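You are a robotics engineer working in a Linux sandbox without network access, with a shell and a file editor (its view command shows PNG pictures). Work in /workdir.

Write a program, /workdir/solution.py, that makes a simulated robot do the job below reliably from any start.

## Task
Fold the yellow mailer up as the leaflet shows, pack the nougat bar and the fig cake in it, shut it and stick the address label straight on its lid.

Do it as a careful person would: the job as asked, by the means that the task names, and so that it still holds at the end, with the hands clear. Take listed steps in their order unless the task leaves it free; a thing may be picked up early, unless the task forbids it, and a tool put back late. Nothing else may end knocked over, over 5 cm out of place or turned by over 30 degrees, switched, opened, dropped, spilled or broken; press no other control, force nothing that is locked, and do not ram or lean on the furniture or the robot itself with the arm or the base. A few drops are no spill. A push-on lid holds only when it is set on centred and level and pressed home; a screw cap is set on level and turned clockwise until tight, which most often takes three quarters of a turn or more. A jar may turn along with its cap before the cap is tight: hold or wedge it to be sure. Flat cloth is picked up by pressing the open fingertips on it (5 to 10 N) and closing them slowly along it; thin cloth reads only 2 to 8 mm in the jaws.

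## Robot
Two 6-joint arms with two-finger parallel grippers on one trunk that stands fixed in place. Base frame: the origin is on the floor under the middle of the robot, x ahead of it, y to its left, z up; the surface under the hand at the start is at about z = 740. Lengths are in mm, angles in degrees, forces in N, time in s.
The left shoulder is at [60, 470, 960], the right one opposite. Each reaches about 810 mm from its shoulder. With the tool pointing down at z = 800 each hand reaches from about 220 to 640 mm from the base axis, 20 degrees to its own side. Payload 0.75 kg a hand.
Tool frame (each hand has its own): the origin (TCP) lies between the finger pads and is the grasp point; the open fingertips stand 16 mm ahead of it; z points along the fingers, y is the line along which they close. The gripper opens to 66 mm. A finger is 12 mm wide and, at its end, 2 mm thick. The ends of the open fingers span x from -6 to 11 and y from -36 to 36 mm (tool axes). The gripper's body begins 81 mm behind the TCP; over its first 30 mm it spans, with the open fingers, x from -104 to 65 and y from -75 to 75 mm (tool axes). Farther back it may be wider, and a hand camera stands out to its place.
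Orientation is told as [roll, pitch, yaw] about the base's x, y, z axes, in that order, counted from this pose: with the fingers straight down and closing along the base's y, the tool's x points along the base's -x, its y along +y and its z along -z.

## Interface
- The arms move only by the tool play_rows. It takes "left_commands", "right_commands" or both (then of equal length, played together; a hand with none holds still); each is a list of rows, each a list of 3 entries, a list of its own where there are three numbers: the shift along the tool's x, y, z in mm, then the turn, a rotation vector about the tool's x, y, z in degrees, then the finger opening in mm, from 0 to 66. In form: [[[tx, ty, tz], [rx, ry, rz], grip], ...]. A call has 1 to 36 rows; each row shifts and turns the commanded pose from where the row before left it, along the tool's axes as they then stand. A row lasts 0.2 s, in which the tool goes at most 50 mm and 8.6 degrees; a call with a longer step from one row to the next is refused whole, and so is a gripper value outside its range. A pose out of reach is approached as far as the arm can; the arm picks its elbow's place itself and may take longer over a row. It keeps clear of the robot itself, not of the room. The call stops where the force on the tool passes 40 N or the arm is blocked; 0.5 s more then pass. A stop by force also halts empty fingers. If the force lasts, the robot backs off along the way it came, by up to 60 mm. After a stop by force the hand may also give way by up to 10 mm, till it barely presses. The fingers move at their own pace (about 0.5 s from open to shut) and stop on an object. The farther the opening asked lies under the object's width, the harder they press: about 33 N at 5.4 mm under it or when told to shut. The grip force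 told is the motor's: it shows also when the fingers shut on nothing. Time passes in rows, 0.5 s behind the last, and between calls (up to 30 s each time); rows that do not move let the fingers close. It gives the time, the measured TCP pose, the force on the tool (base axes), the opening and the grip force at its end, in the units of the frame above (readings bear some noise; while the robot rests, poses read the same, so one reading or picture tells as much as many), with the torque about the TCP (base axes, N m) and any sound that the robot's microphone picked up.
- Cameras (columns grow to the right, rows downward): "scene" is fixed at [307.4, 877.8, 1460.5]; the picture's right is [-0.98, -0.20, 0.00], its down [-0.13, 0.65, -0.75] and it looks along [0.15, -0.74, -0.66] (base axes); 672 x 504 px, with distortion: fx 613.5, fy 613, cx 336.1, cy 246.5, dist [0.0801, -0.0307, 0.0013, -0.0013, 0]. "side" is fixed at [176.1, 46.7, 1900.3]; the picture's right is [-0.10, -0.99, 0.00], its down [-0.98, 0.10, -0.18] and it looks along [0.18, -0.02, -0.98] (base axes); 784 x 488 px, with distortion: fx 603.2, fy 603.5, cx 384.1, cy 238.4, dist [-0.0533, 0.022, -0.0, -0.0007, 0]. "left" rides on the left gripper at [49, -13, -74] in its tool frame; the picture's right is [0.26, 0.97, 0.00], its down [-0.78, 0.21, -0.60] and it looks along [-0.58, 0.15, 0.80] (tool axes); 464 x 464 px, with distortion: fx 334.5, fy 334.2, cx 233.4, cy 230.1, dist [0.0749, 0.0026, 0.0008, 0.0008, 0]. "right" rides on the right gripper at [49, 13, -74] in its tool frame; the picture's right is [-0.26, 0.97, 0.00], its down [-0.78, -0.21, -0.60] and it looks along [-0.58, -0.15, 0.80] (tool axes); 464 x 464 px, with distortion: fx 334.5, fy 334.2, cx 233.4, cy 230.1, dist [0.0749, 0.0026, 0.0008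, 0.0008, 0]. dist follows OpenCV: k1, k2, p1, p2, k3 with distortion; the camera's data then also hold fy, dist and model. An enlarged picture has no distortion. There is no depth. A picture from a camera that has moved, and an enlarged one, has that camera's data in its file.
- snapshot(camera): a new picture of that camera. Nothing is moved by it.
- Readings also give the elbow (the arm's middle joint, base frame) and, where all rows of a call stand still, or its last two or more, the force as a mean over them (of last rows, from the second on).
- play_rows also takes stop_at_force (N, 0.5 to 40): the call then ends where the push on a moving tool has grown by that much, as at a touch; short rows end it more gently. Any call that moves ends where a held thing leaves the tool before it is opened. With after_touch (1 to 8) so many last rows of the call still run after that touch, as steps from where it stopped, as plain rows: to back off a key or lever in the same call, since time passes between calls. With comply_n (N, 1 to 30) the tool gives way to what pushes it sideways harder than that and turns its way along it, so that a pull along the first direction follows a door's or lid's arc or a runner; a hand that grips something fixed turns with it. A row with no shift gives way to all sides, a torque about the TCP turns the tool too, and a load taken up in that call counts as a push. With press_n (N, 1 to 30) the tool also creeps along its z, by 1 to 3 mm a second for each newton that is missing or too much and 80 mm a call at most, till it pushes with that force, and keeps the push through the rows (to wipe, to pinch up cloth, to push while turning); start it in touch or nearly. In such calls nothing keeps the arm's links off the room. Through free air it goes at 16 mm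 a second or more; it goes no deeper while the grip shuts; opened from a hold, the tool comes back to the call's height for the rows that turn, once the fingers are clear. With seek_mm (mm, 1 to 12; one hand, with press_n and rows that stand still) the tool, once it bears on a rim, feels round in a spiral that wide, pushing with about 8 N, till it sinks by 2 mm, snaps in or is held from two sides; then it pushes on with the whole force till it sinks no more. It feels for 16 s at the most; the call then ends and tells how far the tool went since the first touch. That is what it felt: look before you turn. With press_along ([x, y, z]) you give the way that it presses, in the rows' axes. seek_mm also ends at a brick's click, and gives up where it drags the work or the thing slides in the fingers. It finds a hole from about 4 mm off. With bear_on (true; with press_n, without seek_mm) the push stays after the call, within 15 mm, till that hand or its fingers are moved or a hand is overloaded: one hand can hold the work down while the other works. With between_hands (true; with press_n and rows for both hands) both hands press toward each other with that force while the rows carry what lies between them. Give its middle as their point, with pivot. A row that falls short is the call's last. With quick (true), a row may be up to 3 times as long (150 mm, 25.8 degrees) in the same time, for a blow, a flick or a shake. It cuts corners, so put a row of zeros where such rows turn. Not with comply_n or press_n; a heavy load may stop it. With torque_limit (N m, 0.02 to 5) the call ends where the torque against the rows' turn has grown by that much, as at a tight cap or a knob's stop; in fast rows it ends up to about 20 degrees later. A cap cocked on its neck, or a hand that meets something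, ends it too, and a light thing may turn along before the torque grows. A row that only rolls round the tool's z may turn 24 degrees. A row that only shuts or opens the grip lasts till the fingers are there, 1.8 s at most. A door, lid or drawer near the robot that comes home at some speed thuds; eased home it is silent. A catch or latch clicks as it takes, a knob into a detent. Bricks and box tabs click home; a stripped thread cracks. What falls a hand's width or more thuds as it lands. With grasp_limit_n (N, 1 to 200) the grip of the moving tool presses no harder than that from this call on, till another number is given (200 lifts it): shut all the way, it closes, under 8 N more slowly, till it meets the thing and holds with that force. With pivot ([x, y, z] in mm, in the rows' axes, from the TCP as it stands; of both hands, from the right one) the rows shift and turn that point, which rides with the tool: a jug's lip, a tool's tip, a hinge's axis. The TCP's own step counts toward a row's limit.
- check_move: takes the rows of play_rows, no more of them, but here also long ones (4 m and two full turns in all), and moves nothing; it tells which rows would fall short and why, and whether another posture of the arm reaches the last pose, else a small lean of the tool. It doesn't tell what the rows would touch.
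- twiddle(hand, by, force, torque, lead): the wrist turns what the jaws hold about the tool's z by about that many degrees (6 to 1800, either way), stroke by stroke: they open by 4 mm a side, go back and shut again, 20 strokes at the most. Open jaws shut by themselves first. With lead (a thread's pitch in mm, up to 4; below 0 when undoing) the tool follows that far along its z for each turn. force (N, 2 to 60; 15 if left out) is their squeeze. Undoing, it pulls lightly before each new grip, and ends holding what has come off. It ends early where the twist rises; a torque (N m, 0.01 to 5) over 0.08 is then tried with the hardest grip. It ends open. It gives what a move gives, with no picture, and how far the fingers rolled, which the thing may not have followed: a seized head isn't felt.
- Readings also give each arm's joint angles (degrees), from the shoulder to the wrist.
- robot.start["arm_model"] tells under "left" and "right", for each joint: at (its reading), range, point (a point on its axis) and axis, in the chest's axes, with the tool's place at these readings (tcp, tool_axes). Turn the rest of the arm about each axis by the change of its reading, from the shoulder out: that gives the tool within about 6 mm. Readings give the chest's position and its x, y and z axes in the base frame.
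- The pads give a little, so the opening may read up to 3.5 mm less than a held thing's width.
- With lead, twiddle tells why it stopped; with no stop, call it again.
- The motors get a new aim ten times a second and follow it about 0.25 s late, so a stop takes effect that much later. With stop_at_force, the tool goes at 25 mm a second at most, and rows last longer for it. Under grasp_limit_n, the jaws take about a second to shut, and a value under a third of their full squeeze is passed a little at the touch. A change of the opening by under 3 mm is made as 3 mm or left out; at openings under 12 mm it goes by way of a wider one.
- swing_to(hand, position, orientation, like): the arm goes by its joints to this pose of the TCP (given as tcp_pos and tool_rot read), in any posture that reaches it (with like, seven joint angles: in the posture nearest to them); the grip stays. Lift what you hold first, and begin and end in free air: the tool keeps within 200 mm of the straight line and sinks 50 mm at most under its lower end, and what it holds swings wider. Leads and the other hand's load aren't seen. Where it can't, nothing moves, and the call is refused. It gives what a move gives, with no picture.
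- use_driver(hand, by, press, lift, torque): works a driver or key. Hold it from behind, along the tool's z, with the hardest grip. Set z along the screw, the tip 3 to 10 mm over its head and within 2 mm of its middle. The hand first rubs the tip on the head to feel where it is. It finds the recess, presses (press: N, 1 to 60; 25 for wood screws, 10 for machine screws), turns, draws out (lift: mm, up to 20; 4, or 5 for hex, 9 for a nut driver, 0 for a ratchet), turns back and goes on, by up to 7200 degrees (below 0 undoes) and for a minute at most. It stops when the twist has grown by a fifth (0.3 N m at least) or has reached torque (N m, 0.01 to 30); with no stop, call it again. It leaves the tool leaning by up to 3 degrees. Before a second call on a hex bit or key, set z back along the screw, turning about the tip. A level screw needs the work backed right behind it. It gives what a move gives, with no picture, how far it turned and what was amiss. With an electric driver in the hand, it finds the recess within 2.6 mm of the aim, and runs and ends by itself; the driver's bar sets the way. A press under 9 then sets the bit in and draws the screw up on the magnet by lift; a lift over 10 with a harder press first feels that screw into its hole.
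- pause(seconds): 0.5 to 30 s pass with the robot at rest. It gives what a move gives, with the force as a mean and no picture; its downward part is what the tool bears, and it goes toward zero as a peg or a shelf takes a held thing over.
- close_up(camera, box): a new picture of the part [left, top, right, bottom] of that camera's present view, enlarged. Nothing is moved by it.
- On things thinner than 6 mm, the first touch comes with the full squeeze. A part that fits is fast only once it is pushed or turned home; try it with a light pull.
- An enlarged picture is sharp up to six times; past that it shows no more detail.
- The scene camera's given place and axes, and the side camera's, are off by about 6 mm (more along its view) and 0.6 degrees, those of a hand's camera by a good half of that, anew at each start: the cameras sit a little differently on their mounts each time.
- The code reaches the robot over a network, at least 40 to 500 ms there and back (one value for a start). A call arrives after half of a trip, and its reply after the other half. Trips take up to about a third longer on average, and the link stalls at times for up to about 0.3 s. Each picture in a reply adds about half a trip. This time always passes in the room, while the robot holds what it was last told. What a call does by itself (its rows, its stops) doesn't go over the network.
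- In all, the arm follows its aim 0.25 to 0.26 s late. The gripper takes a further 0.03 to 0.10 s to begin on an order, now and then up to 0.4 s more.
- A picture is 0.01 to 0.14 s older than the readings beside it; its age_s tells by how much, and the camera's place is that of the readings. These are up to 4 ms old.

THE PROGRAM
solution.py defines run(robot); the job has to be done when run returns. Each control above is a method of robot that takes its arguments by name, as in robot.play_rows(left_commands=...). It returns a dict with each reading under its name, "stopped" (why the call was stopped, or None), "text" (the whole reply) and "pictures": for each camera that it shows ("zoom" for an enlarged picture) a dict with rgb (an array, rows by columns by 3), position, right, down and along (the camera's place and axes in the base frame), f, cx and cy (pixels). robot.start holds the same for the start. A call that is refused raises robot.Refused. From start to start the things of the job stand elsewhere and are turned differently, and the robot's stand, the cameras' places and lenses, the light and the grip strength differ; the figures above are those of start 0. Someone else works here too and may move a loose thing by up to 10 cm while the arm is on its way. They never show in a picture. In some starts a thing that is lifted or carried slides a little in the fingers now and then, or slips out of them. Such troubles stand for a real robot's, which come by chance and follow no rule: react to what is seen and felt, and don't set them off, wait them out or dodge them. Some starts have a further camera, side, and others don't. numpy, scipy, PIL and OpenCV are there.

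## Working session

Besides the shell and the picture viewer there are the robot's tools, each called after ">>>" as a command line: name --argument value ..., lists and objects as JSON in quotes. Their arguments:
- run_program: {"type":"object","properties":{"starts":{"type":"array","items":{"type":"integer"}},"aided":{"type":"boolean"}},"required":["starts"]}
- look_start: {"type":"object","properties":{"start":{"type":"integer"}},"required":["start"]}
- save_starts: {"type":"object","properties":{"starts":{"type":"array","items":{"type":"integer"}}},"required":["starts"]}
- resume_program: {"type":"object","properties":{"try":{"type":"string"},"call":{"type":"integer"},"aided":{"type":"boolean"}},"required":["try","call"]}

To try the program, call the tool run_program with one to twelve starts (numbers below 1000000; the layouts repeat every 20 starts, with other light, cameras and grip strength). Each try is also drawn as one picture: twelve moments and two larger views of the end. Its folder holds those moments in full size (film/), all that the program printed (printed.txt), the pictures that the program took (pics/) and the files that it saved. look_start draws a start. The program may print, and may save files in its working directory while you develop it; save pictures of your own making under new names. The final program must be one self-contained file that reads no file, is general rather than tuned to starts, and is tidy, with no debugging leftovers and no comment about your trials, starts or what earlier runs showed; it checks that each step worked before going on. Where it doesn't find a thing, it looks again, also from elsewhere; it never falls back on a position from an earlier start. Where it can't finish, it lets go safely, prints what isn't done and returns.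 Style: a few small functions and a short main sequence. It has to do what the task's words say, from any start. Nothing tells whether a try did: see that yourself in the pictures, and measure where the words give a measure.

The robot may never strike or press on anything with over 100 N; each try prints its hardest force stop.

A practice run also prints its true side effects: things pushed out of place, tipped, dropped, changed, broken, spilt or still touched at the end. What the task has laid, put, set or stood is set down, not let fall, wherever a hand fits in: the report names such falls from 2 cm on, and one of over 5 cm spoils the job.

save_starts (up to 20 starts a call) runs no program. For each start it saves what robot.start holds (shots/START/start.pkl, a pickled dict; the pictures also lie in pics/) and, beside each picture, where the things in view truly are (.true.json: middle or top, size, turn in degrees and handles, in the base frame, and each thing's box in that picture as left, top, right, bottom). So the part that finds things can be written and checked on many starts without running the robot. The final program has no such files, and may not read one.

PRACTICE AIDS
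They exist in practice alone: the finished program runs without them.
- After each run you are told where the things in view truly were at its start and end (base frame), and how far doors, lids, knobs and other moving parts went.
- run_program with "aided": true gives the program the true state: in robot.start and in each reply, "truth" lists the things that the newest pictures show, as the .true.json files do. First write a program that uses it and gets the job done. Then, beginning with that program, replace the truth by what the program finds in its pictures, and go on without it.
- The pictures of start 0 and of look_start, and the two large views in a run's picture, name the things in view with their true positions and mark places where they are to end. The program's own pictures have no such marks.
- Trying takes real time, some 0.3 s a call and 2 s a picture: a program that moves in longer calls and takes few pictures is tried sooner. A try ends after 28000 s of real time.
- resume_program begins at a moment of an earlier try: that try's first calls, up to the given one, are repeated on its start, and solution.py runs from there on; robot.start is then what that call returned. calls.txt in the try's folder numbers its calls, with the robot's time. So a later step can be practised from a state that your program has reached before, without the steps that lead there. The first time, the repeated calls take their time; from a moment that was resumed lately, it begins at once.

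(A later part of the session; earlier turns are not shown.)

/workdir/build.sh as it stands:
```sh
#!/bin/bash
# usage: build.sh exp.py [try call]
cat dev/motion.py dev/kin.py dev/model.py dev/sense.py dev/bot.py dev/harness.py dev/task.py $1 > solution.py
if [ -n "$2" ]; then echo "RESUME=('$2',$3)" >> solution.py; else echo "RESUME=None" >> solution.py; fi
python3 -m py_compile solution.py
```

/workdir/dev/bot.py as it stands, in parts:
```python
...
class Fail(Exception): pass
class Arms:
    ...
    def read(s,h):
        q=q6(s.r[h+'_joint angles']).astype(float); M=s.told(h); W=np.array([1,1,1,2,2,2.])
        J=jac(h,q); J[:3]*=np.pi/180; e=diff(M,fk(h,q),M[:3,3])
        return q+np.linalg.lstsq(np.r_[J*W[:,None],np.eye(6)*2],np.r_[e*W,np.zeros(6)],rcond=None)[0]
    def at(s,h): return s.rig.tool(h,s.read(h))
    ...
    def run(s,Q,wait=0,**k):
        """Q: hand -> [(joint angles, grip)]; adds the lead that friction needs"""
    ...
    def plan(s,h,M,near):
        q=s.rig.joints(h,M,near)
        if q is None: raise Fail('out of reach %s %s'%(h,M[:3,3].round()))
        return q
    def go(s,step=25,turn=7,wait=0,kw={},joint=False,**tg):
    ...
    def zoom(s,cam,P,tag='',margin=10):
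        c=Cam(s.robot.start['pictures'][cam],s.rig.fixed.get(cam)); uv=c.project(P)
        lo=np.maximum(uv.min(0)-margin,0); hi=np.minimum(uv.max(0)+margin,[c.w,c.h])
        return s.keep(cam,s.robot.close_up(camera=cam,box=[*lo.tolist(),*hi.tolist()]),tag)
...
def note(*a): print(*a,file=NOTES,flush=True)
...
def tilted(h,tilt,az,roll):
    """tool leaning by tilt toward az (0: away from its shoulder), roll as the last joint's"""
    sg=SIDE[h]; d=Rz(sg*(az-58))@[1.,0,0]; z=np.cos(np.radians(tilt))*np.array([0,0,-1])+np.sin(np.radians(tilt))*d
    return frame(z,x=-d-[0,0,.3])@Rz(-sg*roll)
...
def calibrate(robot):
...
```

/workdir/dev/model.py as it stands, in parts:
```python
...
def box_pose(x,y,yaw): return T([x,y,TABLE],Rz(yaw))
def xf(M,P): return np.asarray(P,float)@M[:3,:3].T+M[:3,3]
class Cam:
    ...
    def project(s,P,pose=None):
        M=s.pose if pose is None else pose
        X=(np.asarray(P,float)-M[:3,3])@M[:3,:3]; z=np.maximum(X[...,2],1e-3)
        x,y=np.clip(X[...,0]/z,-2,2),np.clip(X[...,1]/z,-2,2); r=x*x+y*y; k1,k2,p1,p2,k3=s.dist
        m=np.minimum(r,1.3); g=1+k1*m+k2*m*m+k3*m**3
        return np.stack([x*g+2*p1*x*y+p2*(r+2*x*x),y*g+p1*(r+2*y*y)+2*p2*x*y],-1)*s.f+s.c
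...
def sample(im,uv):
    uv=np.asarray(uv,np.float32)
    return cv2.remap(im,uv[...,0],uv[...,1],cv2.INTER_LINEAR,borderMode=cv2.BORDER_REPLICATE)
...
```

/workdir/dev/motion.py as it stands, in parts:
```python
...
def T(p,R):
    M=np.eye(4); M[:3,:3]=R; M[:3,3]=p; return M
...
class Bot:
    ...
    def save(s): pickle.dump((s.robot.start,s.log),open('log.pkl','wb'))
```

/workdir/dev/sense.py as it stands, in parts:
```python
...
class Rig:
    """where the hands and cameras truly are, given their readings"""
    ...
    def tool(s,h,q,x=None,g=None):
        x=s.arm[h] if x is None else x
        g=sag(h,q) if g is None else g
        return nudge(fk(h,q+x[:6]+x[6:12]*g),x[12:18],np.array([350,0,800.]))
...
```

```bash
cd /workdir; cat dev/sense.py; cat exp/e10.py; echo ------; cat exp/e11.py; ls exp runs; ls start0/pics
```

```text
from scipy.optimize import least_squares
def find_blank(cams,px=5.):
    """coarse pose of the flat blank from the fixed cameras"""
    X,Y=np.meshgrid(np.arange(-150,950,px),np.arange(-550,650,px),indexing='ij')
    P=np.stack([X,Y,0*X+TABLE+THICK],-1); vote=np.zeros(X.shape,np.float32)
    for c in cams:
        uv=c.project(P); C=sample(cv2.GaussianBlur(c.rgb,(0,0),1),uv).astype(np.float32)
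        seen=(uv>0).all(-1)&(uv[...,0]<c.w)&(uv[...,1]<c.h)
        vote+=seen*((yellowness(C)>.24)*1.-((C[...,1]>C[...,0]*1.25)&(C[...,1]>35)))
    best=(-1e9,); k=int(310/px)
    for yaw in range(0,360,3):
        t=np.zeros((2*k+1,2*k+1),np.float32)
        for v in PANELS.values():
            q=np.array(v[3])@Rz(yaw)[:2,:2].T/px+k
            cv2.fillPoly(t,[np.round(q[:,::-1]*16).astype(np.int32)],1,shift=4)
        m=cv2.matchTemplate(vote,t,cv2.TM_CCORR); i,j=np.unravel_index(m.argmax(),m.shape)
        if m[i,j]>best[0]: best=(m[i,j],X[i+k,j+k],Y[i+k,j+k],yaw)
    return np.array(best[1:],float),best[0]*px*px
def sag(h,q):
    M,P,A=chain(h,q); pts=[(P[1]+P[2])/2,(P[2]+P[3])/2,P[3]+M[:3,2]*85]
    return np.array([sum(np.cross(p-P[j],[0,0,-.0085])@A[j] for p in pts[k:]) for j,k in enumerate((0,0,1,2,2,2))])
ARM_SD=np.r_[1.5,1.5,1.5,4,2,3, 0,.08,.08,.2,.3,0, 6,6,6,.5,.5,.5, 3,3,3,.35,.35,.35]
def diff(A,B,c):
    E=A@np.linalg.inv(B); return np.r_[xf(E,c)-c,logR(E[:3,:3])]
def pose6(x): return T(x[:3],rv(x[3:6]))
class Rig:
    """where the hands and cameras truly are, given their readings"""
    def __init__(s,start,blank):
        s.arm={h:np.zeros(24) for h in HANDS}; s.blank=blank
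        s.fixed={n:Cam(p).told for n,p in start['pictures'].items() if n not in HANDS}; s.told=dict(s.fixed)
        s.views=[]; s.fixed_views=[]
    def tool(s,h,q,x=None,g=None):
        x=s.arm[h] if x is None else x
        g=sag(h,q) if g is None else g
        return nudge(fk(h,q+x[:6]+x[6:12]*g),x[12:18],np.array([350,0,800.]))
    def joints(s,h,M,near=None):
        N=M
        for _ in range(4):
            q=ik(h,N,near)
            if q is None: return None
            near=q; N=N@np.linalg.inv(s.tool(h,q))@M
        return ik(h,N,near)
    def camera(s,h,q,mount,x=None,g=None):
        x=s.arm[h] if x is None else x
        return s.tool(h,q,x,g)@nudge(mount,x[18:24])
    def solve(s):
        def res(y):
            B=box_pose(*y[:3]); o=[y[3:27],y[27:51]]; x={'left':y[3:27]*ARM_SD,'right':y[27:51]*ARM_SD}
            for h,q,g,mount,rel,c,W in s.views:
                o.append(W@diff(np.linalg.inv(B)@s.camera(h,q,mount,x[h],g),rel,c))
            for n,rel in s.fixed_views:
                o.append(diff(B@rel,s.told[n],s.told[n][:3,3])/[8,8,10,.6,.6,.6])
            return np.concatenate(o)
        y=np.r_[s.blank,s.arm['left']/(ARM_SD+1e-9),s.arm['right']/(ARM_SD+1e-9)]
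        r=least_squares(res,y,loss='soft_l1',f_scale=2,max_nfev=12); y=r.x
        s.blank=y[:3]; s.arm={'left':y[3:27]*ARM_SD,'right':y[27:51]*ARM_SD}
        for n,rel in s.fixed_views: s.fixed[n]=box_pose(*y[:3])@rel
        return r
    def add_fixed(s,n,pic):
        c=Cam(pic); B=box_pose(*s.blank); k=c.f[0]/600
        pose,i=fit_camera(c,B,s.fixed[n],reaches=(12*k,8*k,5,3,3),sig=(20,1.5),pivot=B[:3,3])
        s.fixed_views.append((n,np.linalg.inv(B)@pose)); return i
    def add_view(s,h,q,M,pic):
        c=Cam(pic); mount=np.linalg.inv(M)@c.told; B=box_pose(*s.blank); Bi=np.linalg.inv(B)
        pose,i=fit_camera(c,B,s.camera(h,q,mount),pivot=M[:3,3],reaches=(30,20,10,5,3),sig=(20,5))
        if i['n']>40 and i['n']>.8*i['all']:
            A=np.kron(np.eye(2),Bi[:3,:3]); cov=A@i['cov']@A.T+np.diag([.5,.5,.5,.1,.1,.1])**2
            s.views.append((h,q,sag(h,q),mount,Bi@pose,xf(Bi,M[:3,3]),np.linalg.cholesky(np.linalg.inv(cov)).T))
        return i
def main(robot):
    rig,a=calibrate(robot); B=box_pose(*rig.blank); a.snap('side')
    Rl=lean(20,0,180); Rr=lean(20,180,0)
    two=lambda B,z:dict(left=(tip(B,[-85,0,z],Rl),0),right=(tip(B,[85,0,z],Rr),0))
    a.go(joint=True,step=40,**two(B,50))
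    a.go(**two(B,10)); a.settle('left','right')
    a.go(step=6,**two(B,-2))
    B=box_pose(440,0,-87); a.go(step=4,turn=1,**two(B,-2)); tr(a,'slow')
    a.go(**two(B,50)); B=trueB(a); peek(a,B,'front')
    Rl=lean(35,15,180); W=30; Z=np.array([0,0,1.])
    for name,tilt,N,hp in [('B',20,8,15),('E',10,13,20)]:
        B=trueB(a); H=hinge(B,'front',35); R=ramp(tilt,-10); low=1+2*np.sin(np.radians(tilt)); u=H[:3,0]
        Q=lambda u,z,F=0*Z:(pad(H,[u,0,z+low-1.4],R,W),W,F)
        P=lambda r,th,off=0,N=0,Tn=0:(pad(H,polar(r,th,off),R,W),W,H[:3,:3]@polar(-N,th,-Tn))
        a.go(joint=True,step=40,left=(tip(B,[30,0,30],Rl),0),right=Q(65,30))
        a.go(left=tip(B,[30,0,10],Rl),right=Q(65,8)); a.settle('left','right',tries=2)
        a.go(step=4,left=[tip(B,[30,0,3],Rl),(None,0,-hp*Z)],right=Q(65,0,-2*Z)); a.show('left',name); a.show('right'); tr(a,'down')
        a.go(step=3,left=[(None,0,-hp*Z+u*6),(tip(B,[30,-9,3],Rl),0,-hp*Z+u*6)]); a.show('left'); a.show('right'); tr(a,'drag')
        H=H@T([5.5,0,0],np.eye(3))
        a.go(right=Q(59.5,0,-N*u-Z)); a.show('right'); tr(a,'load')
        for ths in ((2,5),(7,10),(15,20),(25,30),(35,40),(45,50),(55,60)):
            a.go(step=8,wait=2,right=[P(59.5,t,0,N,3) for t in ths]); a.show('right'); tr(a,ths)
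            if truth(a.r)[1]['front']<1: break
        a.go(step=8,right=[P(72,55),P(72,30)]); tr(a,'rel')
        if truth(a.r)[1]['front']>12: break
        a.go(step=10,right=Q(75,30)); a.go(left=tip(B,[30,-9,30],Rl)); tr(a,'end')
    else: return
    a.go(step=6,right=[P(70,5),P(56,7)]); tr(a,'under')
    a.go(step=6,wait=2,right=[P(56-t/6,t) for t in (20,30,40,50,60)]); tr(a,60); a.show('right')
    for th in (75,90,105,120):
        a.go(step=6,wait=2,right=[P(47,t,1.4) for t in (th-15,th)]); tr(a,th); a.show('right')
        a.go(step=6,right=[P(47,t,1.4) for t in (th-20,th-45)]); tr(a,'rel')
    a.r=a.robot.pause(seconds=20); tr(a,'later')
------
def main(robot):
    rig,a=calibrate(robot); B=box_pose(*rig.blank); a.snap('side')
    Rl=lean(20,0,180); Rr=lean(20,180,0)
    two=lambda B,z:dict(left=(tip(B,[-85,0,z],Rl),0),right=(tip(B,[85,0,z],Rr),0))
    a.go(joint=True,step=40,**two(B,50))
    a.go(**two(B,10)); a.settle('left','right')
    a.go(step=6,**two(B,-2))
    B=box_pose(440,0,-87); a.go(step=4,turn=1,**two(B,-2)); tr(a,'slow')
    a.go(**two(B,50)); B=trueB(a); peek(a,B,'front')
    Rl=lean(35,15,180); W=30; Z=np.array([0,0,1.])
    for name,tilt,N,hp in [('B',20,8,15),('E',10,13,20)]:
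        B=trueB(a); H=hinge(B,'front',35); R=ramp(tilt,-10); low=1+2*np.sin(np.radians(tilt)); u=H[:3,0]
        Q=lambda u,z,F=0*Z:(pad(H,[u,0,z+low-1.4],R,W),W,F)
        P=lambda r,th,off=0,N=0,Tn=0:(pad(H,polar(r,th,off),R,W),W,H[:3,:3]@polar(-N,th,-Tn))
        a.go(joint=True,step=40,left=(tip(B,[30,0,30],Rl),0),right=Q(65,30))
        a.go(left=tip(B,[30,0,10],Rl),right=Q(65,8)); a.settle('left','right',tries=2)
        a.go(step=4,left=[tip(B,[30,0,3],Rl),(None,0,-hp*Z)],right=Q(65,0,-2*Z)); a.show('left',name); a.show('right'); tr(a,'down')
        a.go(step=3,left=[(None,0,-hp*Z+u*6),(tip(B,[30,-9,3],Rl),0,-hp*Z+u*6)]); a.show('left'); a.show('right'); tr(a,'drag')
        H=H@T([5.5,0,0],np.eye(3))
        a.go(right=Q(59.5,0,-N*u-Z)); a.show('right'); tr(a,'load')
        for ths in ((2,5),(7,10),(15,20),(25,30),(35,40),(45,50),(55,60)):
            a.go(step=8,wait=2,right=[P(59.5,t,0,N,3) for t in ths]); a.show('right'); tr(a,ths)
            if truth(a.r)[1]['front']<1: break
        a.go(step=8,right=[P(72,55),P(72,30)]); tr(a,'rel')
        if truth(a.r)[1]['front']>12: break
        a.go(step=10,right=Q(75,30)); a.go(left=tip(B,[30,-9,30],Rl)); tr(a,'end')
    else: return
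    def watch(tag,ts=(.5,1,3)):
        o=[truth(a.r)[1]['front']]
        for t in ts: a.r=a.robot.pause(seconds=t); a.calls+=1; o.append(truth(a.r)[1]['front'])
        note('  WATCH',tag,o,truth(a.r)[0])
    watch('first',(.5,1,3,10))
    a.go(left=tip(B,[30,-9,30],Rl)); a.go(left=tip(B,[-55,15,30],Rl)); a.go(step=5,left=[tip(B,[-55,15,3],Rl),(None,0,-20*Z)])
    R=ramp(25,-15)
    S=lambda r,th,Tn=0:(pad(H,polar(r,th,1.4+4),R,0),0,H[:3,:3]@polar(0,th,-Tn))
    for th,hold in ((75,0),(90,0),(105,0),(105,0),(105,15),(120,0),(135,0),(150,0),(165,0)):
        now=truth(a.r)[1]['front']
        a.go(step=10,right=[S(78,max(now-12,8))]+[S(r,t,4) for r,t in zip(np.maximum(48,np.linspace(62,20,10)),np.linspace(max(now-12,8),th,10))],wait=2); a.show('right',th)
        watch('held',(hold,) if hold else ())
        now=truth(a.r)[1]['front']
        a.go(step=12,right=[S(50,now-25),S(62,now-45),S(80,max(now-55,15))]); watch('free',(1,5))
exp:
e1.py
e10.py
e11.py
e2.py
e3.py
e4.py
e5.py
e6.py
e7.py
e8.py
e9.py

runs:
002_start0
003_start0
004_start11
005_start11
006_start11
006_start15
007_start11
008_start11
009_start11
010_start11
011_start11
012_start11
013_start11
014_start11
015_start11
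016_start11
017_start11
018_start11
019_start11
020_start11
000_left.json
000_left.png
000_right.json
000_right.png
000_scene.json
000_scene.png
000_side.json
000_side.png
```

View /workdir/start0/pics/000_scene.png

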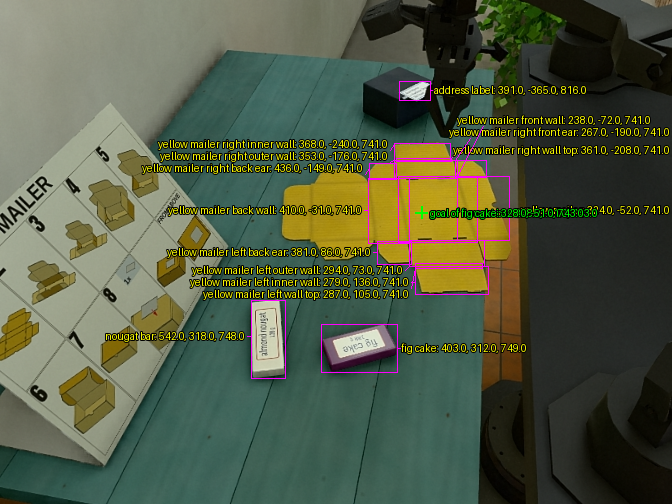

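```bash
cd /workdir; ls runs/020_start11 runs/020_start11/film runs/019_start11/pics | head -80; ls tmp; cat tmp/lib.py; cat runs/020_start11/notes.txt | tail -30 | cut -c1-220
```

```text
runs/019_start11/pics:
066_zoom.json
066_zoom.png

runs/020_start11:
calls.txt
film
film.png
notes.txt
printed.txt
solution.py
tape.pkl

runs/020_start11/film:
00_97s.png
01_110s.png
02_117s.png
03_130s.png
04_138s.png
05_160s.png
06_169s.png
07_189s.png
08_200s.png
09_236s.png
10_251s.png
11_271s.png
a.png
k1.py
k2.py
lay.py
lib.py
notes.txt
rect.py
sc0.png
sc1.png
sc2.png
sc3.png
sc4.png
stiff.py
stiff2.py
t.py
v1.py
v2.py
v3.py
v4.py
v5.py
import os
os.chdir('/workdir/tmp')
for f in ('motion','kin','model','sense','bot','harness','task'): exec(open('/workdir/dev/%s.py'%f).read())
(55, 60) # 74 t 137.7 ([408.0, 3.0, 741.0], -91.0, 0) front=59 []
rel # 75 t 139.8 ([408.0, 3.0, 741.0], -91.0, 0) front=27 []
  WATCH first [26.6, 26.6, 26.6, 26.6, 26.6] ([407.0, 3.0, 741.0], -91.0, 0)
75 r # 83 aim [282.  -30.7 779.5] err [0. 0. 0.] rot [0. 0. 0.] F [8.7 9.  2.3] w 0.0
  WATCH held [22.5] ([401.0, 4.0, 741.0], -91.0, 0)
  WATCH free [13.5, 13.5, 13.5] ([409.0, 3.0, 741.0], -88.0, 0)
90 r # 87 aim [287.1 -32.4 757.1] err [0. 0. 0.] rot [0. 0. 0.] F [ 9.6  9.7 -9.9] w 0.0
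  WATCH held [13.5] ([409.0, 3.0, 741.0], -88.0, 0)
  WATCH free [13.5, 13.5, 13.6] ([409.0, 3.0, 742.0], -88.0, 0)
105 r # 91 aim [287.1 -32.8 755.5] err [0. 0. 0.] rot [0. 0. 0.] F [  9.7  10.  -10.8] w 0.0
  WATCH held [13.6] ([409.0, 3.0, 742.0], -88.0, 0)
  WATCH free [13.7, 13.7, 13.7] ([410.0, 4.0, 742.0], -88.0, 0)
105 r # 95 aim [288.1 -33.1 757.9] err [0. 0. 0.] rot [0. 0. 0.] F [10.6 10.3 -9.7] w 0.0
  WATCH held [13.7] ([410.0, 4.0, 742.0], -88.0, 0)
  WATCH free [13.7, 13.7, 13.7] ([410.0, 4.0, 742.0], -88.0, 0)
105 r # 99 aim [287.1 -33.1 757. ] err [0. 0. 0.] rot [0. 0. 0.] F [10.2 10.6 -9.1] w 0.0
  WATCH held [13.7, 13.7] ([410.0, 4.0, 742.0], -88.0, 0)
  WATCH free [13.7, 13.7, 13.7] ([410.0, 4.0, 742.0], -88.0, 0)
120 r # 104 aim [287.2 -33.4 756.7] err [0. 0. 0.] rot [0. 0. 0.] F [  9.   10.4 -10.8] w 0.0
  WATCH held [13.7] ([410.0, 4.0, 742.0], -88.0, 0)
  WATCH free [13.7, 13.7, 13.7] ([410.0, 4.0, 741.0], -88.0, 0)
135 r # 108 aim [287.7 -32.5 756.5] err [0. 0. 0.] rot [0. 0. 0.] F [  8.7  10.4 -10.9] w 0.0
  WATCH held [13.7] ([410.0, 4.0, 741.0], -88.0, 0)
  WATCH free [13.7, 13.7, 13.7] ([410.0, 4.0, 741.0], -88.0, 0)
150 r # 112 aim [287.6 -32.  757.2] err [0. 0. 0.] rot [0. 0. 0.] F [  9.    9.9 -10.4] w 0.0
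  WATCH held [13.7] ([410.0, 4.0, 741.0], -88.0, 0)
  WATCH free [13.7, 13.7, 13.7] ([410.0, 4.0, 742.0], -88.0, 0)
165 r # 116 aim [287.2 -33.8 756. ] err [0. 0. 0.] rot [0. 0. 0.] F [ 9.2  8.9 -9.5] w 0.0
  WATCH held [13.7] ([410.0, 4.0, 742.0], -88.0, 0)
  WATCH free [13.7, 13.7, 13.7] ([410.0, 4.0, 742.0], -88.0, 0)
```

View /workdir/runs/020_start11/film/04_138s.png

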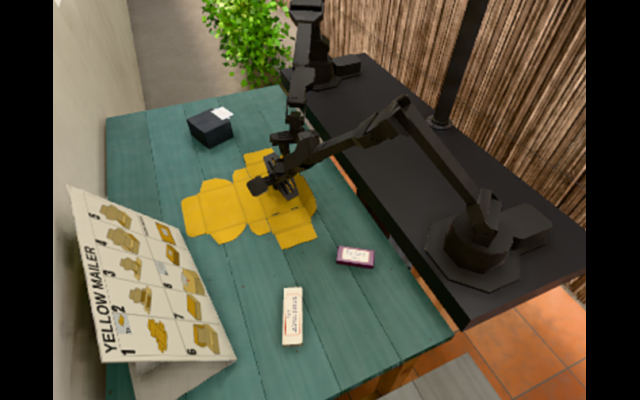

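View /workdir/runs/020_start11/film/08_200s.png

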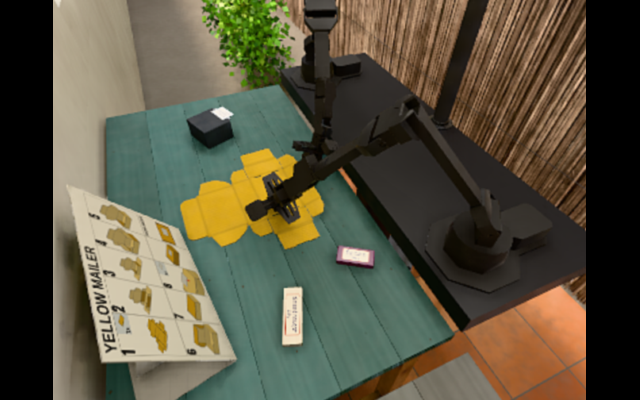

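```bash
cd /workdir; cat > exp/e12.py <<'EOF'
def main(robot):
    rig,a=calibrate(robot); B=box_pose(*rig.blank); h='right'
    M=T([470,60,900],tilted(h,88,-5,0)); q=a.plan(h,M,None); note(q)
    a.go(joint=True,step=40,right=M)
    for j6 in list(range(0,-171,-34))+list(range(-153,171,17))+[90.5,0.5]:
        q=q.copy(); q0=a.q[h].copy(); q[5]=j6; g=66 if j6==int(j6) else 0
        n=int(abs(j6-q0[5])/8)+1
        if not a.run({h:[(q0+(q-q0)*(i+1)/n,g,np.zeros(3)) for i in range(n)]},wait=2): raise Fail('stop')
        if a.calls<46: continue
        P=xf(a.at(h),[[x,y,z] for x in (-110,110) for y in (-110,110) for z in (30,-230)])
        a.zoom('side',P,margin=0)
        if j6%2==0: a.zoom('scene',P,margin=0)
    pickle.dump((a.log,rig.arm,rig.fixed,rig.told),open('log.pkl','wb'))
EOF
./build.sh exp/e12.py 007_start11 38
```

```text
(no output)
```

>>> resume_program --try "007_start11" --call 38 --aided true

```text
start 11: the program crashed; ended at 76 s after 0 calls; force stops 0; side effects: none; picture: runs/021_start11/film.png
truly, at the start (base frame, mm): yellow mailer middle [333.0, -6.0, 741.0], turned -96.0 degrees; nougat bar middle [501.0, 412.0, 748.0], turned 69.0 degrees; yellow mailer inside top [337.0, -7.0, 743.0], turned -96.0 degrees; fig cake middle [291.0, 330.0, 749.0], turned 147.0 degrees; address label middle [477.0, -396.0, 816.0], turned -68.0 degrees; yellow mailer left inner wall middle [353.0, 186.0, 741.0], turned to 0.0 degrees (shut 90.0, open 0.0); yellow mailer left wall top middle [349.0, 154.0, 741.0], turned to 0.0 degrees (shut 90.0, open 0.0); yellow mailer left outer wall middle [346.0, 121.0, 741.0], turned to -0.0 degrees (shut 90.0, open 0.0); yellow mailer left back ear middle [432.0, 105.0, 741.0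], turned to 0.0 degrees (shut 90.0, open 0.0); yellow mailer right outer wall middle [319.0, -134.0, 741.0], turned to -0.0 degrees (shut 90.0, open 0.0); yellow mailer right wall top middle [316.0, -166.0, 741.0], turned to 0.0 degrees (shut 90.0, open 0.0); yellow mailer right back ear middle [407.0, -136.0, 741.0], turned to 0.0 degrees (shut 90.0, open 0.0); yellow mailer left front ear middle [258.0, 123.0, 741.0], turned to -0.0 degrees (shut 90.0, open 0.0); yellow mailer right inner wall middle [313.0, -198.0, 741.0], turned to 0.0 degrees (shut 90.0, open 0.0); yellow mailer right front ear middle [233.0, -118.0, 741.0], turned to -0.0 degrees (shut 90.0, open 0.0); yellow mailer back wall middle [421.0, -16.0, 741.0], turned to -0.0 degrees (shut 90.0, open 0.0)
truly, at the end (base frame, mm): yellow mailer middle [333.0, -6.0, 741.0], turned -96.0 degrees; nougat bar middle [501.0, 412.0, 748.0], turned 69.0 degrees; yellow mailer inside top [337.0, -7.0, 743.0], turned -96.0 degrees; fig cake middle [291.0, 330.0, 749.0], turned 147.0 degrees; address label middle [477.0, -396.0, 816.0], turned -68.0 degrees; label feeder middle [530.0, -375.0, 777.0], turned -68.0 degrees; yellow mailer right inner wall middle [313.0, -198.0, 741.0], turned to 0.0 degrees (shut 90.0, open 0.0); yellow mailer left inner wall middle [353.0, 186.0, 741.0], turned to 0.0 degrees (shut 90.0, open 0.0); yellow mailer right wall top middle [316.0, -166.0, 741.0], turned to 0.0 degrees (shut 90.0, open 0.0); yellow mailer left wall top middle [349.0, 154.0, 741.0], turned to 0.0 degrees (shut 90.0, open 0.0); yellow mailer right outer wall middle [319.0, -134.0, 741.0], turned to -0.0 degrees (shut 90.0, open 0.0); yellow mailer right back ear middle [407.0, -136.0, 741.0], turned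 to 0.0 degrees (shut 90.0, open 0.0); yellow mailer left outer wall middle [346.0, 121.0, 741.0], turned to -0.0 degrees (shut 90.0, open 0.0); yellow mailer left front ear middle [258.0, 123.0, 741.0], turned to -0.0 degrees (shut 90.0, open 0.0); yellow mailer right front ear middle [233.0, -118.0, 741.0], turned to -0.0 degrees (shut 90.0, open 0.0); yellow mailer right lid wing middle [497.0, -133.0, 741.0], turned to 0.0 degrees (shut 90.0, open 0.0)
truly, parts that move: yellow mailer left inner wall turns from 90 (shut) to 0 (open) degrees: 0 at the start, 0 to 0 on the way, 0 at the end; yellow mailer left wall top turns from 90 (shut) to 0 (open) degrees: 0 at the start, 0 to 0 on the way, 0 at the end; yellow mailer left outer wall turns from 90 (shut) to 0 (open) degrees: -0 at the start, -0 to -0 on the way, -0 at the end; yellow mailer left back ear turns from 90 (shut) to 0 (open) degrees: 0 at the start, 0 to 0 on the way, 0 at the end; yellow mailer right outer wall turns from 90 (shut) to 0 (open) degrees: -0 at the start, -0 to -0 on the way, -0 at the end; yellow mailer right wall top turns from 90 (shut) to 0 (open) degrees: 0 at the start, 0 to 0 on the way, 0 at the end; yellow mailer right back ear turns from 90 (shut) to 0 (open) degrees: 0 at the start, 0 to 0 on the way, 0 at the end; yellow mailer left front ear turns from 90 (shut) to 0 (open) degrees: -0 at the start, -0 to -0 on the way, -0 at the end
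Traceback (most recent call last):
  File "solution.py", line 442, in run
    try: main(t)
         ~~~~^^^
  File "solution.py", line 497, in main
    a.go(joint=True,step=40,right=M)
    ~~~~^^^^^^^^^^^^^^^^^^^^^^^^^^^^
  File "solution.py", line 364, in go
    return s.run(Q,wait,**kw)
           ~~~~~^^^^^^^^^^^^^
  File "solution.py", line 336, in run
    return s.send(out,**k)
           ~~~~~~^^^^^^^^^
  File "solution.py", line 319, in send
    s.r=s.robot.play_rows(**{h+'_commands':v[i:i+36] for h,v in rows.items()},**k); s.calls+=1
        ~~~~~~~~~~~~~~~~~^^^^^^^^^^^^^^^^^^^^^^^^^^^^^^^^^^^^^^^^^^^^^^^^^^^^^^^^^
  File "solution.py", line 434, in call
    assert s.old[i][0]==name,(i,name,s.old[i][0]); r=s.old[i][2]
           ^^^^^^^^^^^^^^^^^
AssertionError: (37, 'play_rows', 'snapshot')
```

```bash
cd /workdir; sed -i "s/B=box_pose(\*rig.blank); h='right'/B=box_pose(*rig.blank); a.snap('side'); h='right'/" exp/e12.py; ./build.sh exp/e12.py 007_start11 38
```

```text
(no output)
```

>>> resume_program --try "007_start11" --call 38 --aided true

```text
start 11: the program ran to its end; ended at 146 s after 61 calls; force stops 0; side effects: none; picture: runs/022_start11/film.png
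truly, at the start (base frame, mm): yellow mailer middle [333.0, -6.0, 741.0], turned -96.0 degrees; nougat bar middle [501.0, 412.0, 748.0], turned 69.0 degrees; yellow mailer inside top [337.0, -7.0, 743.0], turned -96.0 degrees; fig cake middle [291.0, 330.0, 749.0], turned 147.0 degrees; address label middle [477.0, -396.0, 816.0], turned -68.0 degrees; yellow mailer left inner wall middle [353.0, 186.0, 741.0], turned to 0.0 degrees (shut 90.0, open 0.0); yellow mailer left wall top middle [349.0, 154.0, 741.0], turned to 0.0 degrees (shut 90.0, open 0.0); yellow mailer left outer wall middle [346.0, 121.0, 741.0], turned to -0.0 degrees (shut 90.0, open 0.0); yellow mailer left back ear middle [432.0, 105.0, 741.0], turned to 0.0 degrees (shut 90.0, open 0.0); yellow mailer right outer wall middle [319.0, -134.0, 741.0], turned to -0.0 degrees (shut 90.0, open 0.0); yellow mailer right wall top middle [316.0, -166.0, 741.0], turned to 0.0 degrees (shut 90.0, open 0.0); yellow mailer right back ear middle [407.0, -136.0, 741.0], turned to 0.0 degrees (shut 90.0, open 0.0); yellow mailer left front ear middle [258.0, 123.0, 741.0], turned to -0.0 degrees (shut 90.0, open 0.0); yellow mailer right inner wall middle [313.0, -198.0, 741.0], turned to 0.0 degrees (shut 90.0, open 0.0); yellow mailer right front ear middle [233.0, -118.0, 741.0], turned to -0.0 degrees (shut 90.0, open 0.0); yellow mailer back wall middle [421.0, -16.0, 741.0], turned to -0.0 degrees (shut 90.0, open 0.0)
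truly, at the end (base frame, mm): yellow mailer middle [333.0, -6.0, 741.0], turned -96.0 degrees; nougat bar middle [501.0, 412.0, 748.0], turned 69.0 degrees; yellow mailer inside top [337.0, -7.0, 743.0], turned -96.0 degrees; fig cake middle [291.0, 330.0, 749.0], turned 147.0 degrees; address label middle [477.0, -396.0, 816.0], turned -68.0 degrees; yellow mailer left back ear middle [432.0, 105.0, 741.0], turned to 0.0 degrees (shut 90.0, open 0.0); yellow mailer left lid wing middle [519.0, 83.0, 741.0], turned to 0.0 degrees (shut 90.0, open 0.0); yellow mailer back wall middle [421.0, -16.0, 741.0], turned to -0.0 degrees (shut 90.0, open 0.0); yellow mailer lid middle [507.0, -25.0, 741.0], turned to -0.0 degrees (shut 90.0, open 0.0); yellow mailer left outer wall middle [346.0, 121.0, 741.0], turned to -0.0 degrees (shut 90.0, open 0.0); yellow mailer left wall top middle [349.0, 154.0, 741.0], turned to 0.0 degrees (shut 90.0, open 0.0); yellow mailer tuck flap middle [590.0, -33.0, 741.0], turned to -0.0 degrees (shut 90.0, open 0.0); yellow mailer left inner wall middle [353.0, 186.0, 741.0], turned to 0.0 degrees (shut 90.0, open 0.0); yellow mailer right lid wing middle [497.0, -133.0, 741.0], turned to 0.0 degrees (shut 90.0, open 0.0); yellow mailer right back ear middle [407.0, -136.0, 741.0], turned to 0.0 degrees (shut 90.0, open 0.0); yellow mailer left front ear middle [258.0, 123.0, 741.0], turned to -0.0 degrees (shut 90.0, open 0.0)
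truly, parts that move: yellow mailer left inner wall turns from 90 (shut) to 0 (open) degrees: 0 at the start, 0 to 0 on the way, 0 at the end; yellow mailer left wall top turns from 90 (shut) to 0 (open) degrees: 0 at the start, 0 to 0 on the way, 0 at the end; yellow mailer left outer wall turns from 90 (shut) to 0 (open) degrees: -0 at the start, -0 to -0 on the way, -0 at the end; yellow mailer left back ear turns from 90 (shut) to 0 (open) degrees: 0 at the start, 0 to 0 on the way, 0 at the end; yellow mailer right outer wall turns from 90 (shut) to 0 (open) degrees: -0 at the start, -0 to -0 on the way, -0 at the end; yellow mailer right wall top turns from 90 (shut) to 0 (open) degrees: 0 at the start, 0 to 0 on the way, 0 at the end; yellow mailer right back ear turns from 90 (shut) to 0 (open) degrees: 0 at the start, 0 to 0 on the way, 0 at the end; yellow mailer left front ear turns from 90 (shut) to 0 (open) degrees: -0 at the start, -0 to -0 on the way, -0 at the end
```

```bash
cd /workdir; cat > tmp/carve0.py <<'EOF'
exec(open('/workdir/tmp/lib.py').read())
log,arm,fixed,told=pickle.load(open('/workdir/runs/022_start11/log.pkl','rb'))
L=[l for l in log if l['call']>40]
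print(len(L),[l['pic']['rgb'].shape for l in L[:3]])
S=[l for l in L if l['cam']=='side']
ims=[cv2.resize(l['pic']['rgb'][...,::-1],(400,400)) for l in S[::2][:12]]
cv2.imwrite('a.png',np.vstack([np.hstack(ims[i:i+4]) for i in range(0,12,4)]))
EOF
python3 tmp/carve0.py
```

```text
32 [(488, 784, 3), (488, 784, 3), (506, 672, 3)]Traceback (most recent call last):
  File "/workdir/tmp/carve0.py", line 7, in <module>
    cv2.imwrite('a.png',np.vstack([np.hstack(ims[i:i+4]) for i in range(0,12,4)]))
                        ~~~~~~~~~^^^^^^^^^^^^^^^^^^^^^^^^^^^^^^^^^^^^^^^^^^^^^^^^
    return _nx.concatenate(arrs, 0, dtype=dtype, casting=casting)
           ~~~~~~~~~~~~~~~^^^^^^^^^^^^^^^^^^^^^^^^^^^^^^^^^^^^^^^
ValueError: all the input array dimensions except for the concatenation axis must match exactly, but along dimension 1, the array at index 0 has size 1600 and the array at index 2 has size 1200
```

View /workdir/tmp/a.png

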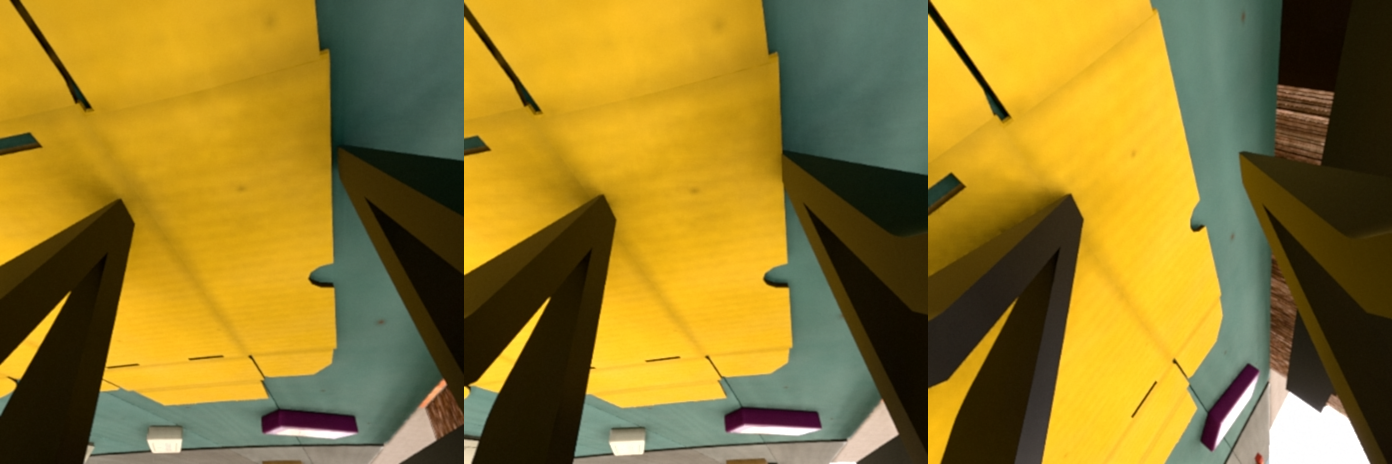

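```bash
cd /workdir; sed -i 's/ims=.*/ims=[cv2.resize(l["pic"]["rgb"][...,::-1],(470,293)) for l in S[::2][:10]+S[-2:]]/; s/ims\[i:i+4\]) for i in range(0,12,4)/ims[i:i+3]) for i in range(0,12,3)/' tmp/carve0.py; python3 tmp/carve0.py
```

```text
32 [(488, 784, 3), (488, 784, 3), (506, 672, 3)]
```

View /workdir/tmp/a.png

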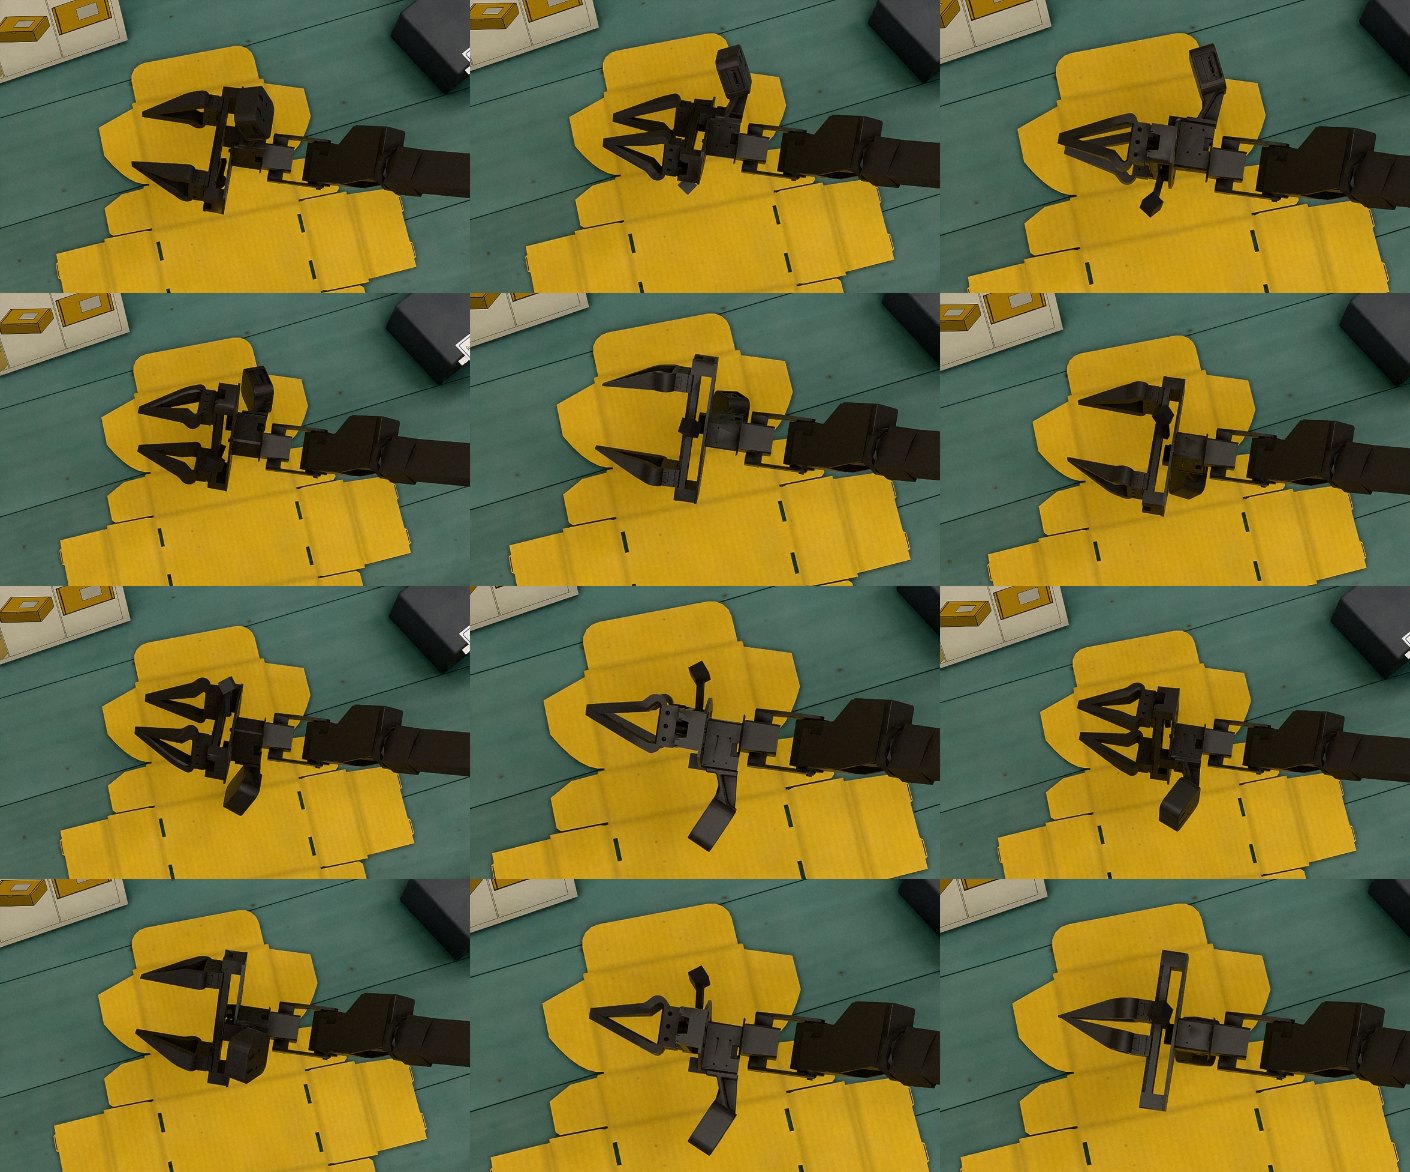

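```bash
cd /workdir; cat > tmp/carve1.py <<'EOF'
exec(open('/workdir/tmp/lib.py').read())
log,arm,fixed,told=pickle.load(open('/workdir/runs/022_start11/log.pkl','rb'))
rig=Rig.__new__(Rig); rig.arm=arm
L=[l for l in log if l['call']>40]
def mask(rgb):
    c=cv2.GaussianBlur(rgb,(0,0),.7).astype(float); mx=c.max(-1); mn=c.min(-1)
    bg=((c[...,0]>110)&(c[...,2]<70))|((c[...,1]-c[...,0]>16)&(c[...,1]>50))|(mn>130)
    return (~bg).astype(np.float32)
xs=np.arange(-140,100,2.); ys=np.arange(-90,91,2.); zs=np.arange(-230,30,2.)
G=np.stack(np.meshgrid(xs,ys,zs,indexing='ij'),-1)
out=np.zeros(G.shape[:3]); ims=[]
for l in L:
    c=Cam(l['pic'],fixed[l['cam']]); M=rig.tool('right',l['q']['right']); m=mask(c.rgb)
    if l['r']['right_width']<10:
        if l['cam']=='side': ims.append((c,M))
        continue
    if l['cam']!='side': continue
    uv=c.project(xf(M,G.reshape(-1,3))).reshape(G.shape[0],-1,2)
    out+=(sample(m,uv)<.5).reshape(G.shape[:3])
V=out<=1
np.save('vox.npy',V)
def view(A,u,v,s=2):
    im=np.where(A.T[::-1],60,255).astype(np.uint8); im=cv2.cvtColor(cv2.resize(im,None,fx=2*s,fy=2*s,interpolation=0),8)
    for t in np.arange(-240,240,20):
        x=int((t-u[0]+1)*s); y=int((v[-1]+1-t)*s); col=(0,0,255) if t==0 else (200,200,120)
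        cv2.line(im,(x,0),(x,im.shape[0]),col,1); cv2.line(im,(0,y),(im.shape[1],y),col,1)
        cv2.putText(im,str(t),(x+1,10),0,.3,(255,0,0)); cv2.putText(im,str(t),(0,y-2),0,.3,(255,0,0))
    return im
a=view(V.any(1),xs,zs,3); b=view(V.any(0),ys,zs,3)
cv2.imwrite('a.png',np.hstack([a,b]))
for z in range(16,-200,-8):
    k=np.argmin(abs(zs-z)); i,j=np.nonzero(V[:,:,k])
    if len(i): print(z,xs[i].min(),xs[i].max(),ys[j].min(),ys[j].max())
EOF
python3 tmp/carve1.py
```

```text
8 -2.0 8.0 -36.0 38.0
0 -6.0 10.0 -40.0 42.0
-8 -10.0 12.0 -44.0 46.0
-16 -14.0 14.0 -48.0 48.0
-24 -16.0 16.0 -50.0 52.0
-32 -20.0 18.0 -54.0 56.0
-40 -24.0 22.0 -58.0 58.0
-48 -26.0 28.0 -58.0 60.0
-56 -26.0 28.0 -60.0 60.0
-64 -22.0 22.0 -60.0 64.0
-72 -20.0 20.0 -60.0 62.0
-80 -28.0 60.0 -74.0 78.0
-88 -38.0 60.0 -74.0 78.0
-96 -38.0 20.0 -74.0 78.0
-104 -108.0 12.0 -24.0 24.0
-112 -112.0 12.0 -24.0 28.0
-120 -114.0 12.0 -24.0 32.0
-128 -98.0 12.0 -24.0 30.0
-136 -82.0 14.0 -22.0 22.0
-144 -28.0 28.0 -28.0 28.0
-152 -28.0 28.0 -28.0 28.0
-160 -14.0 14.0 -14.0 14.0
-184 -28.0 28.0 -28.0 28.0
-192 -28.0 28.0 -28.0 28.0
```

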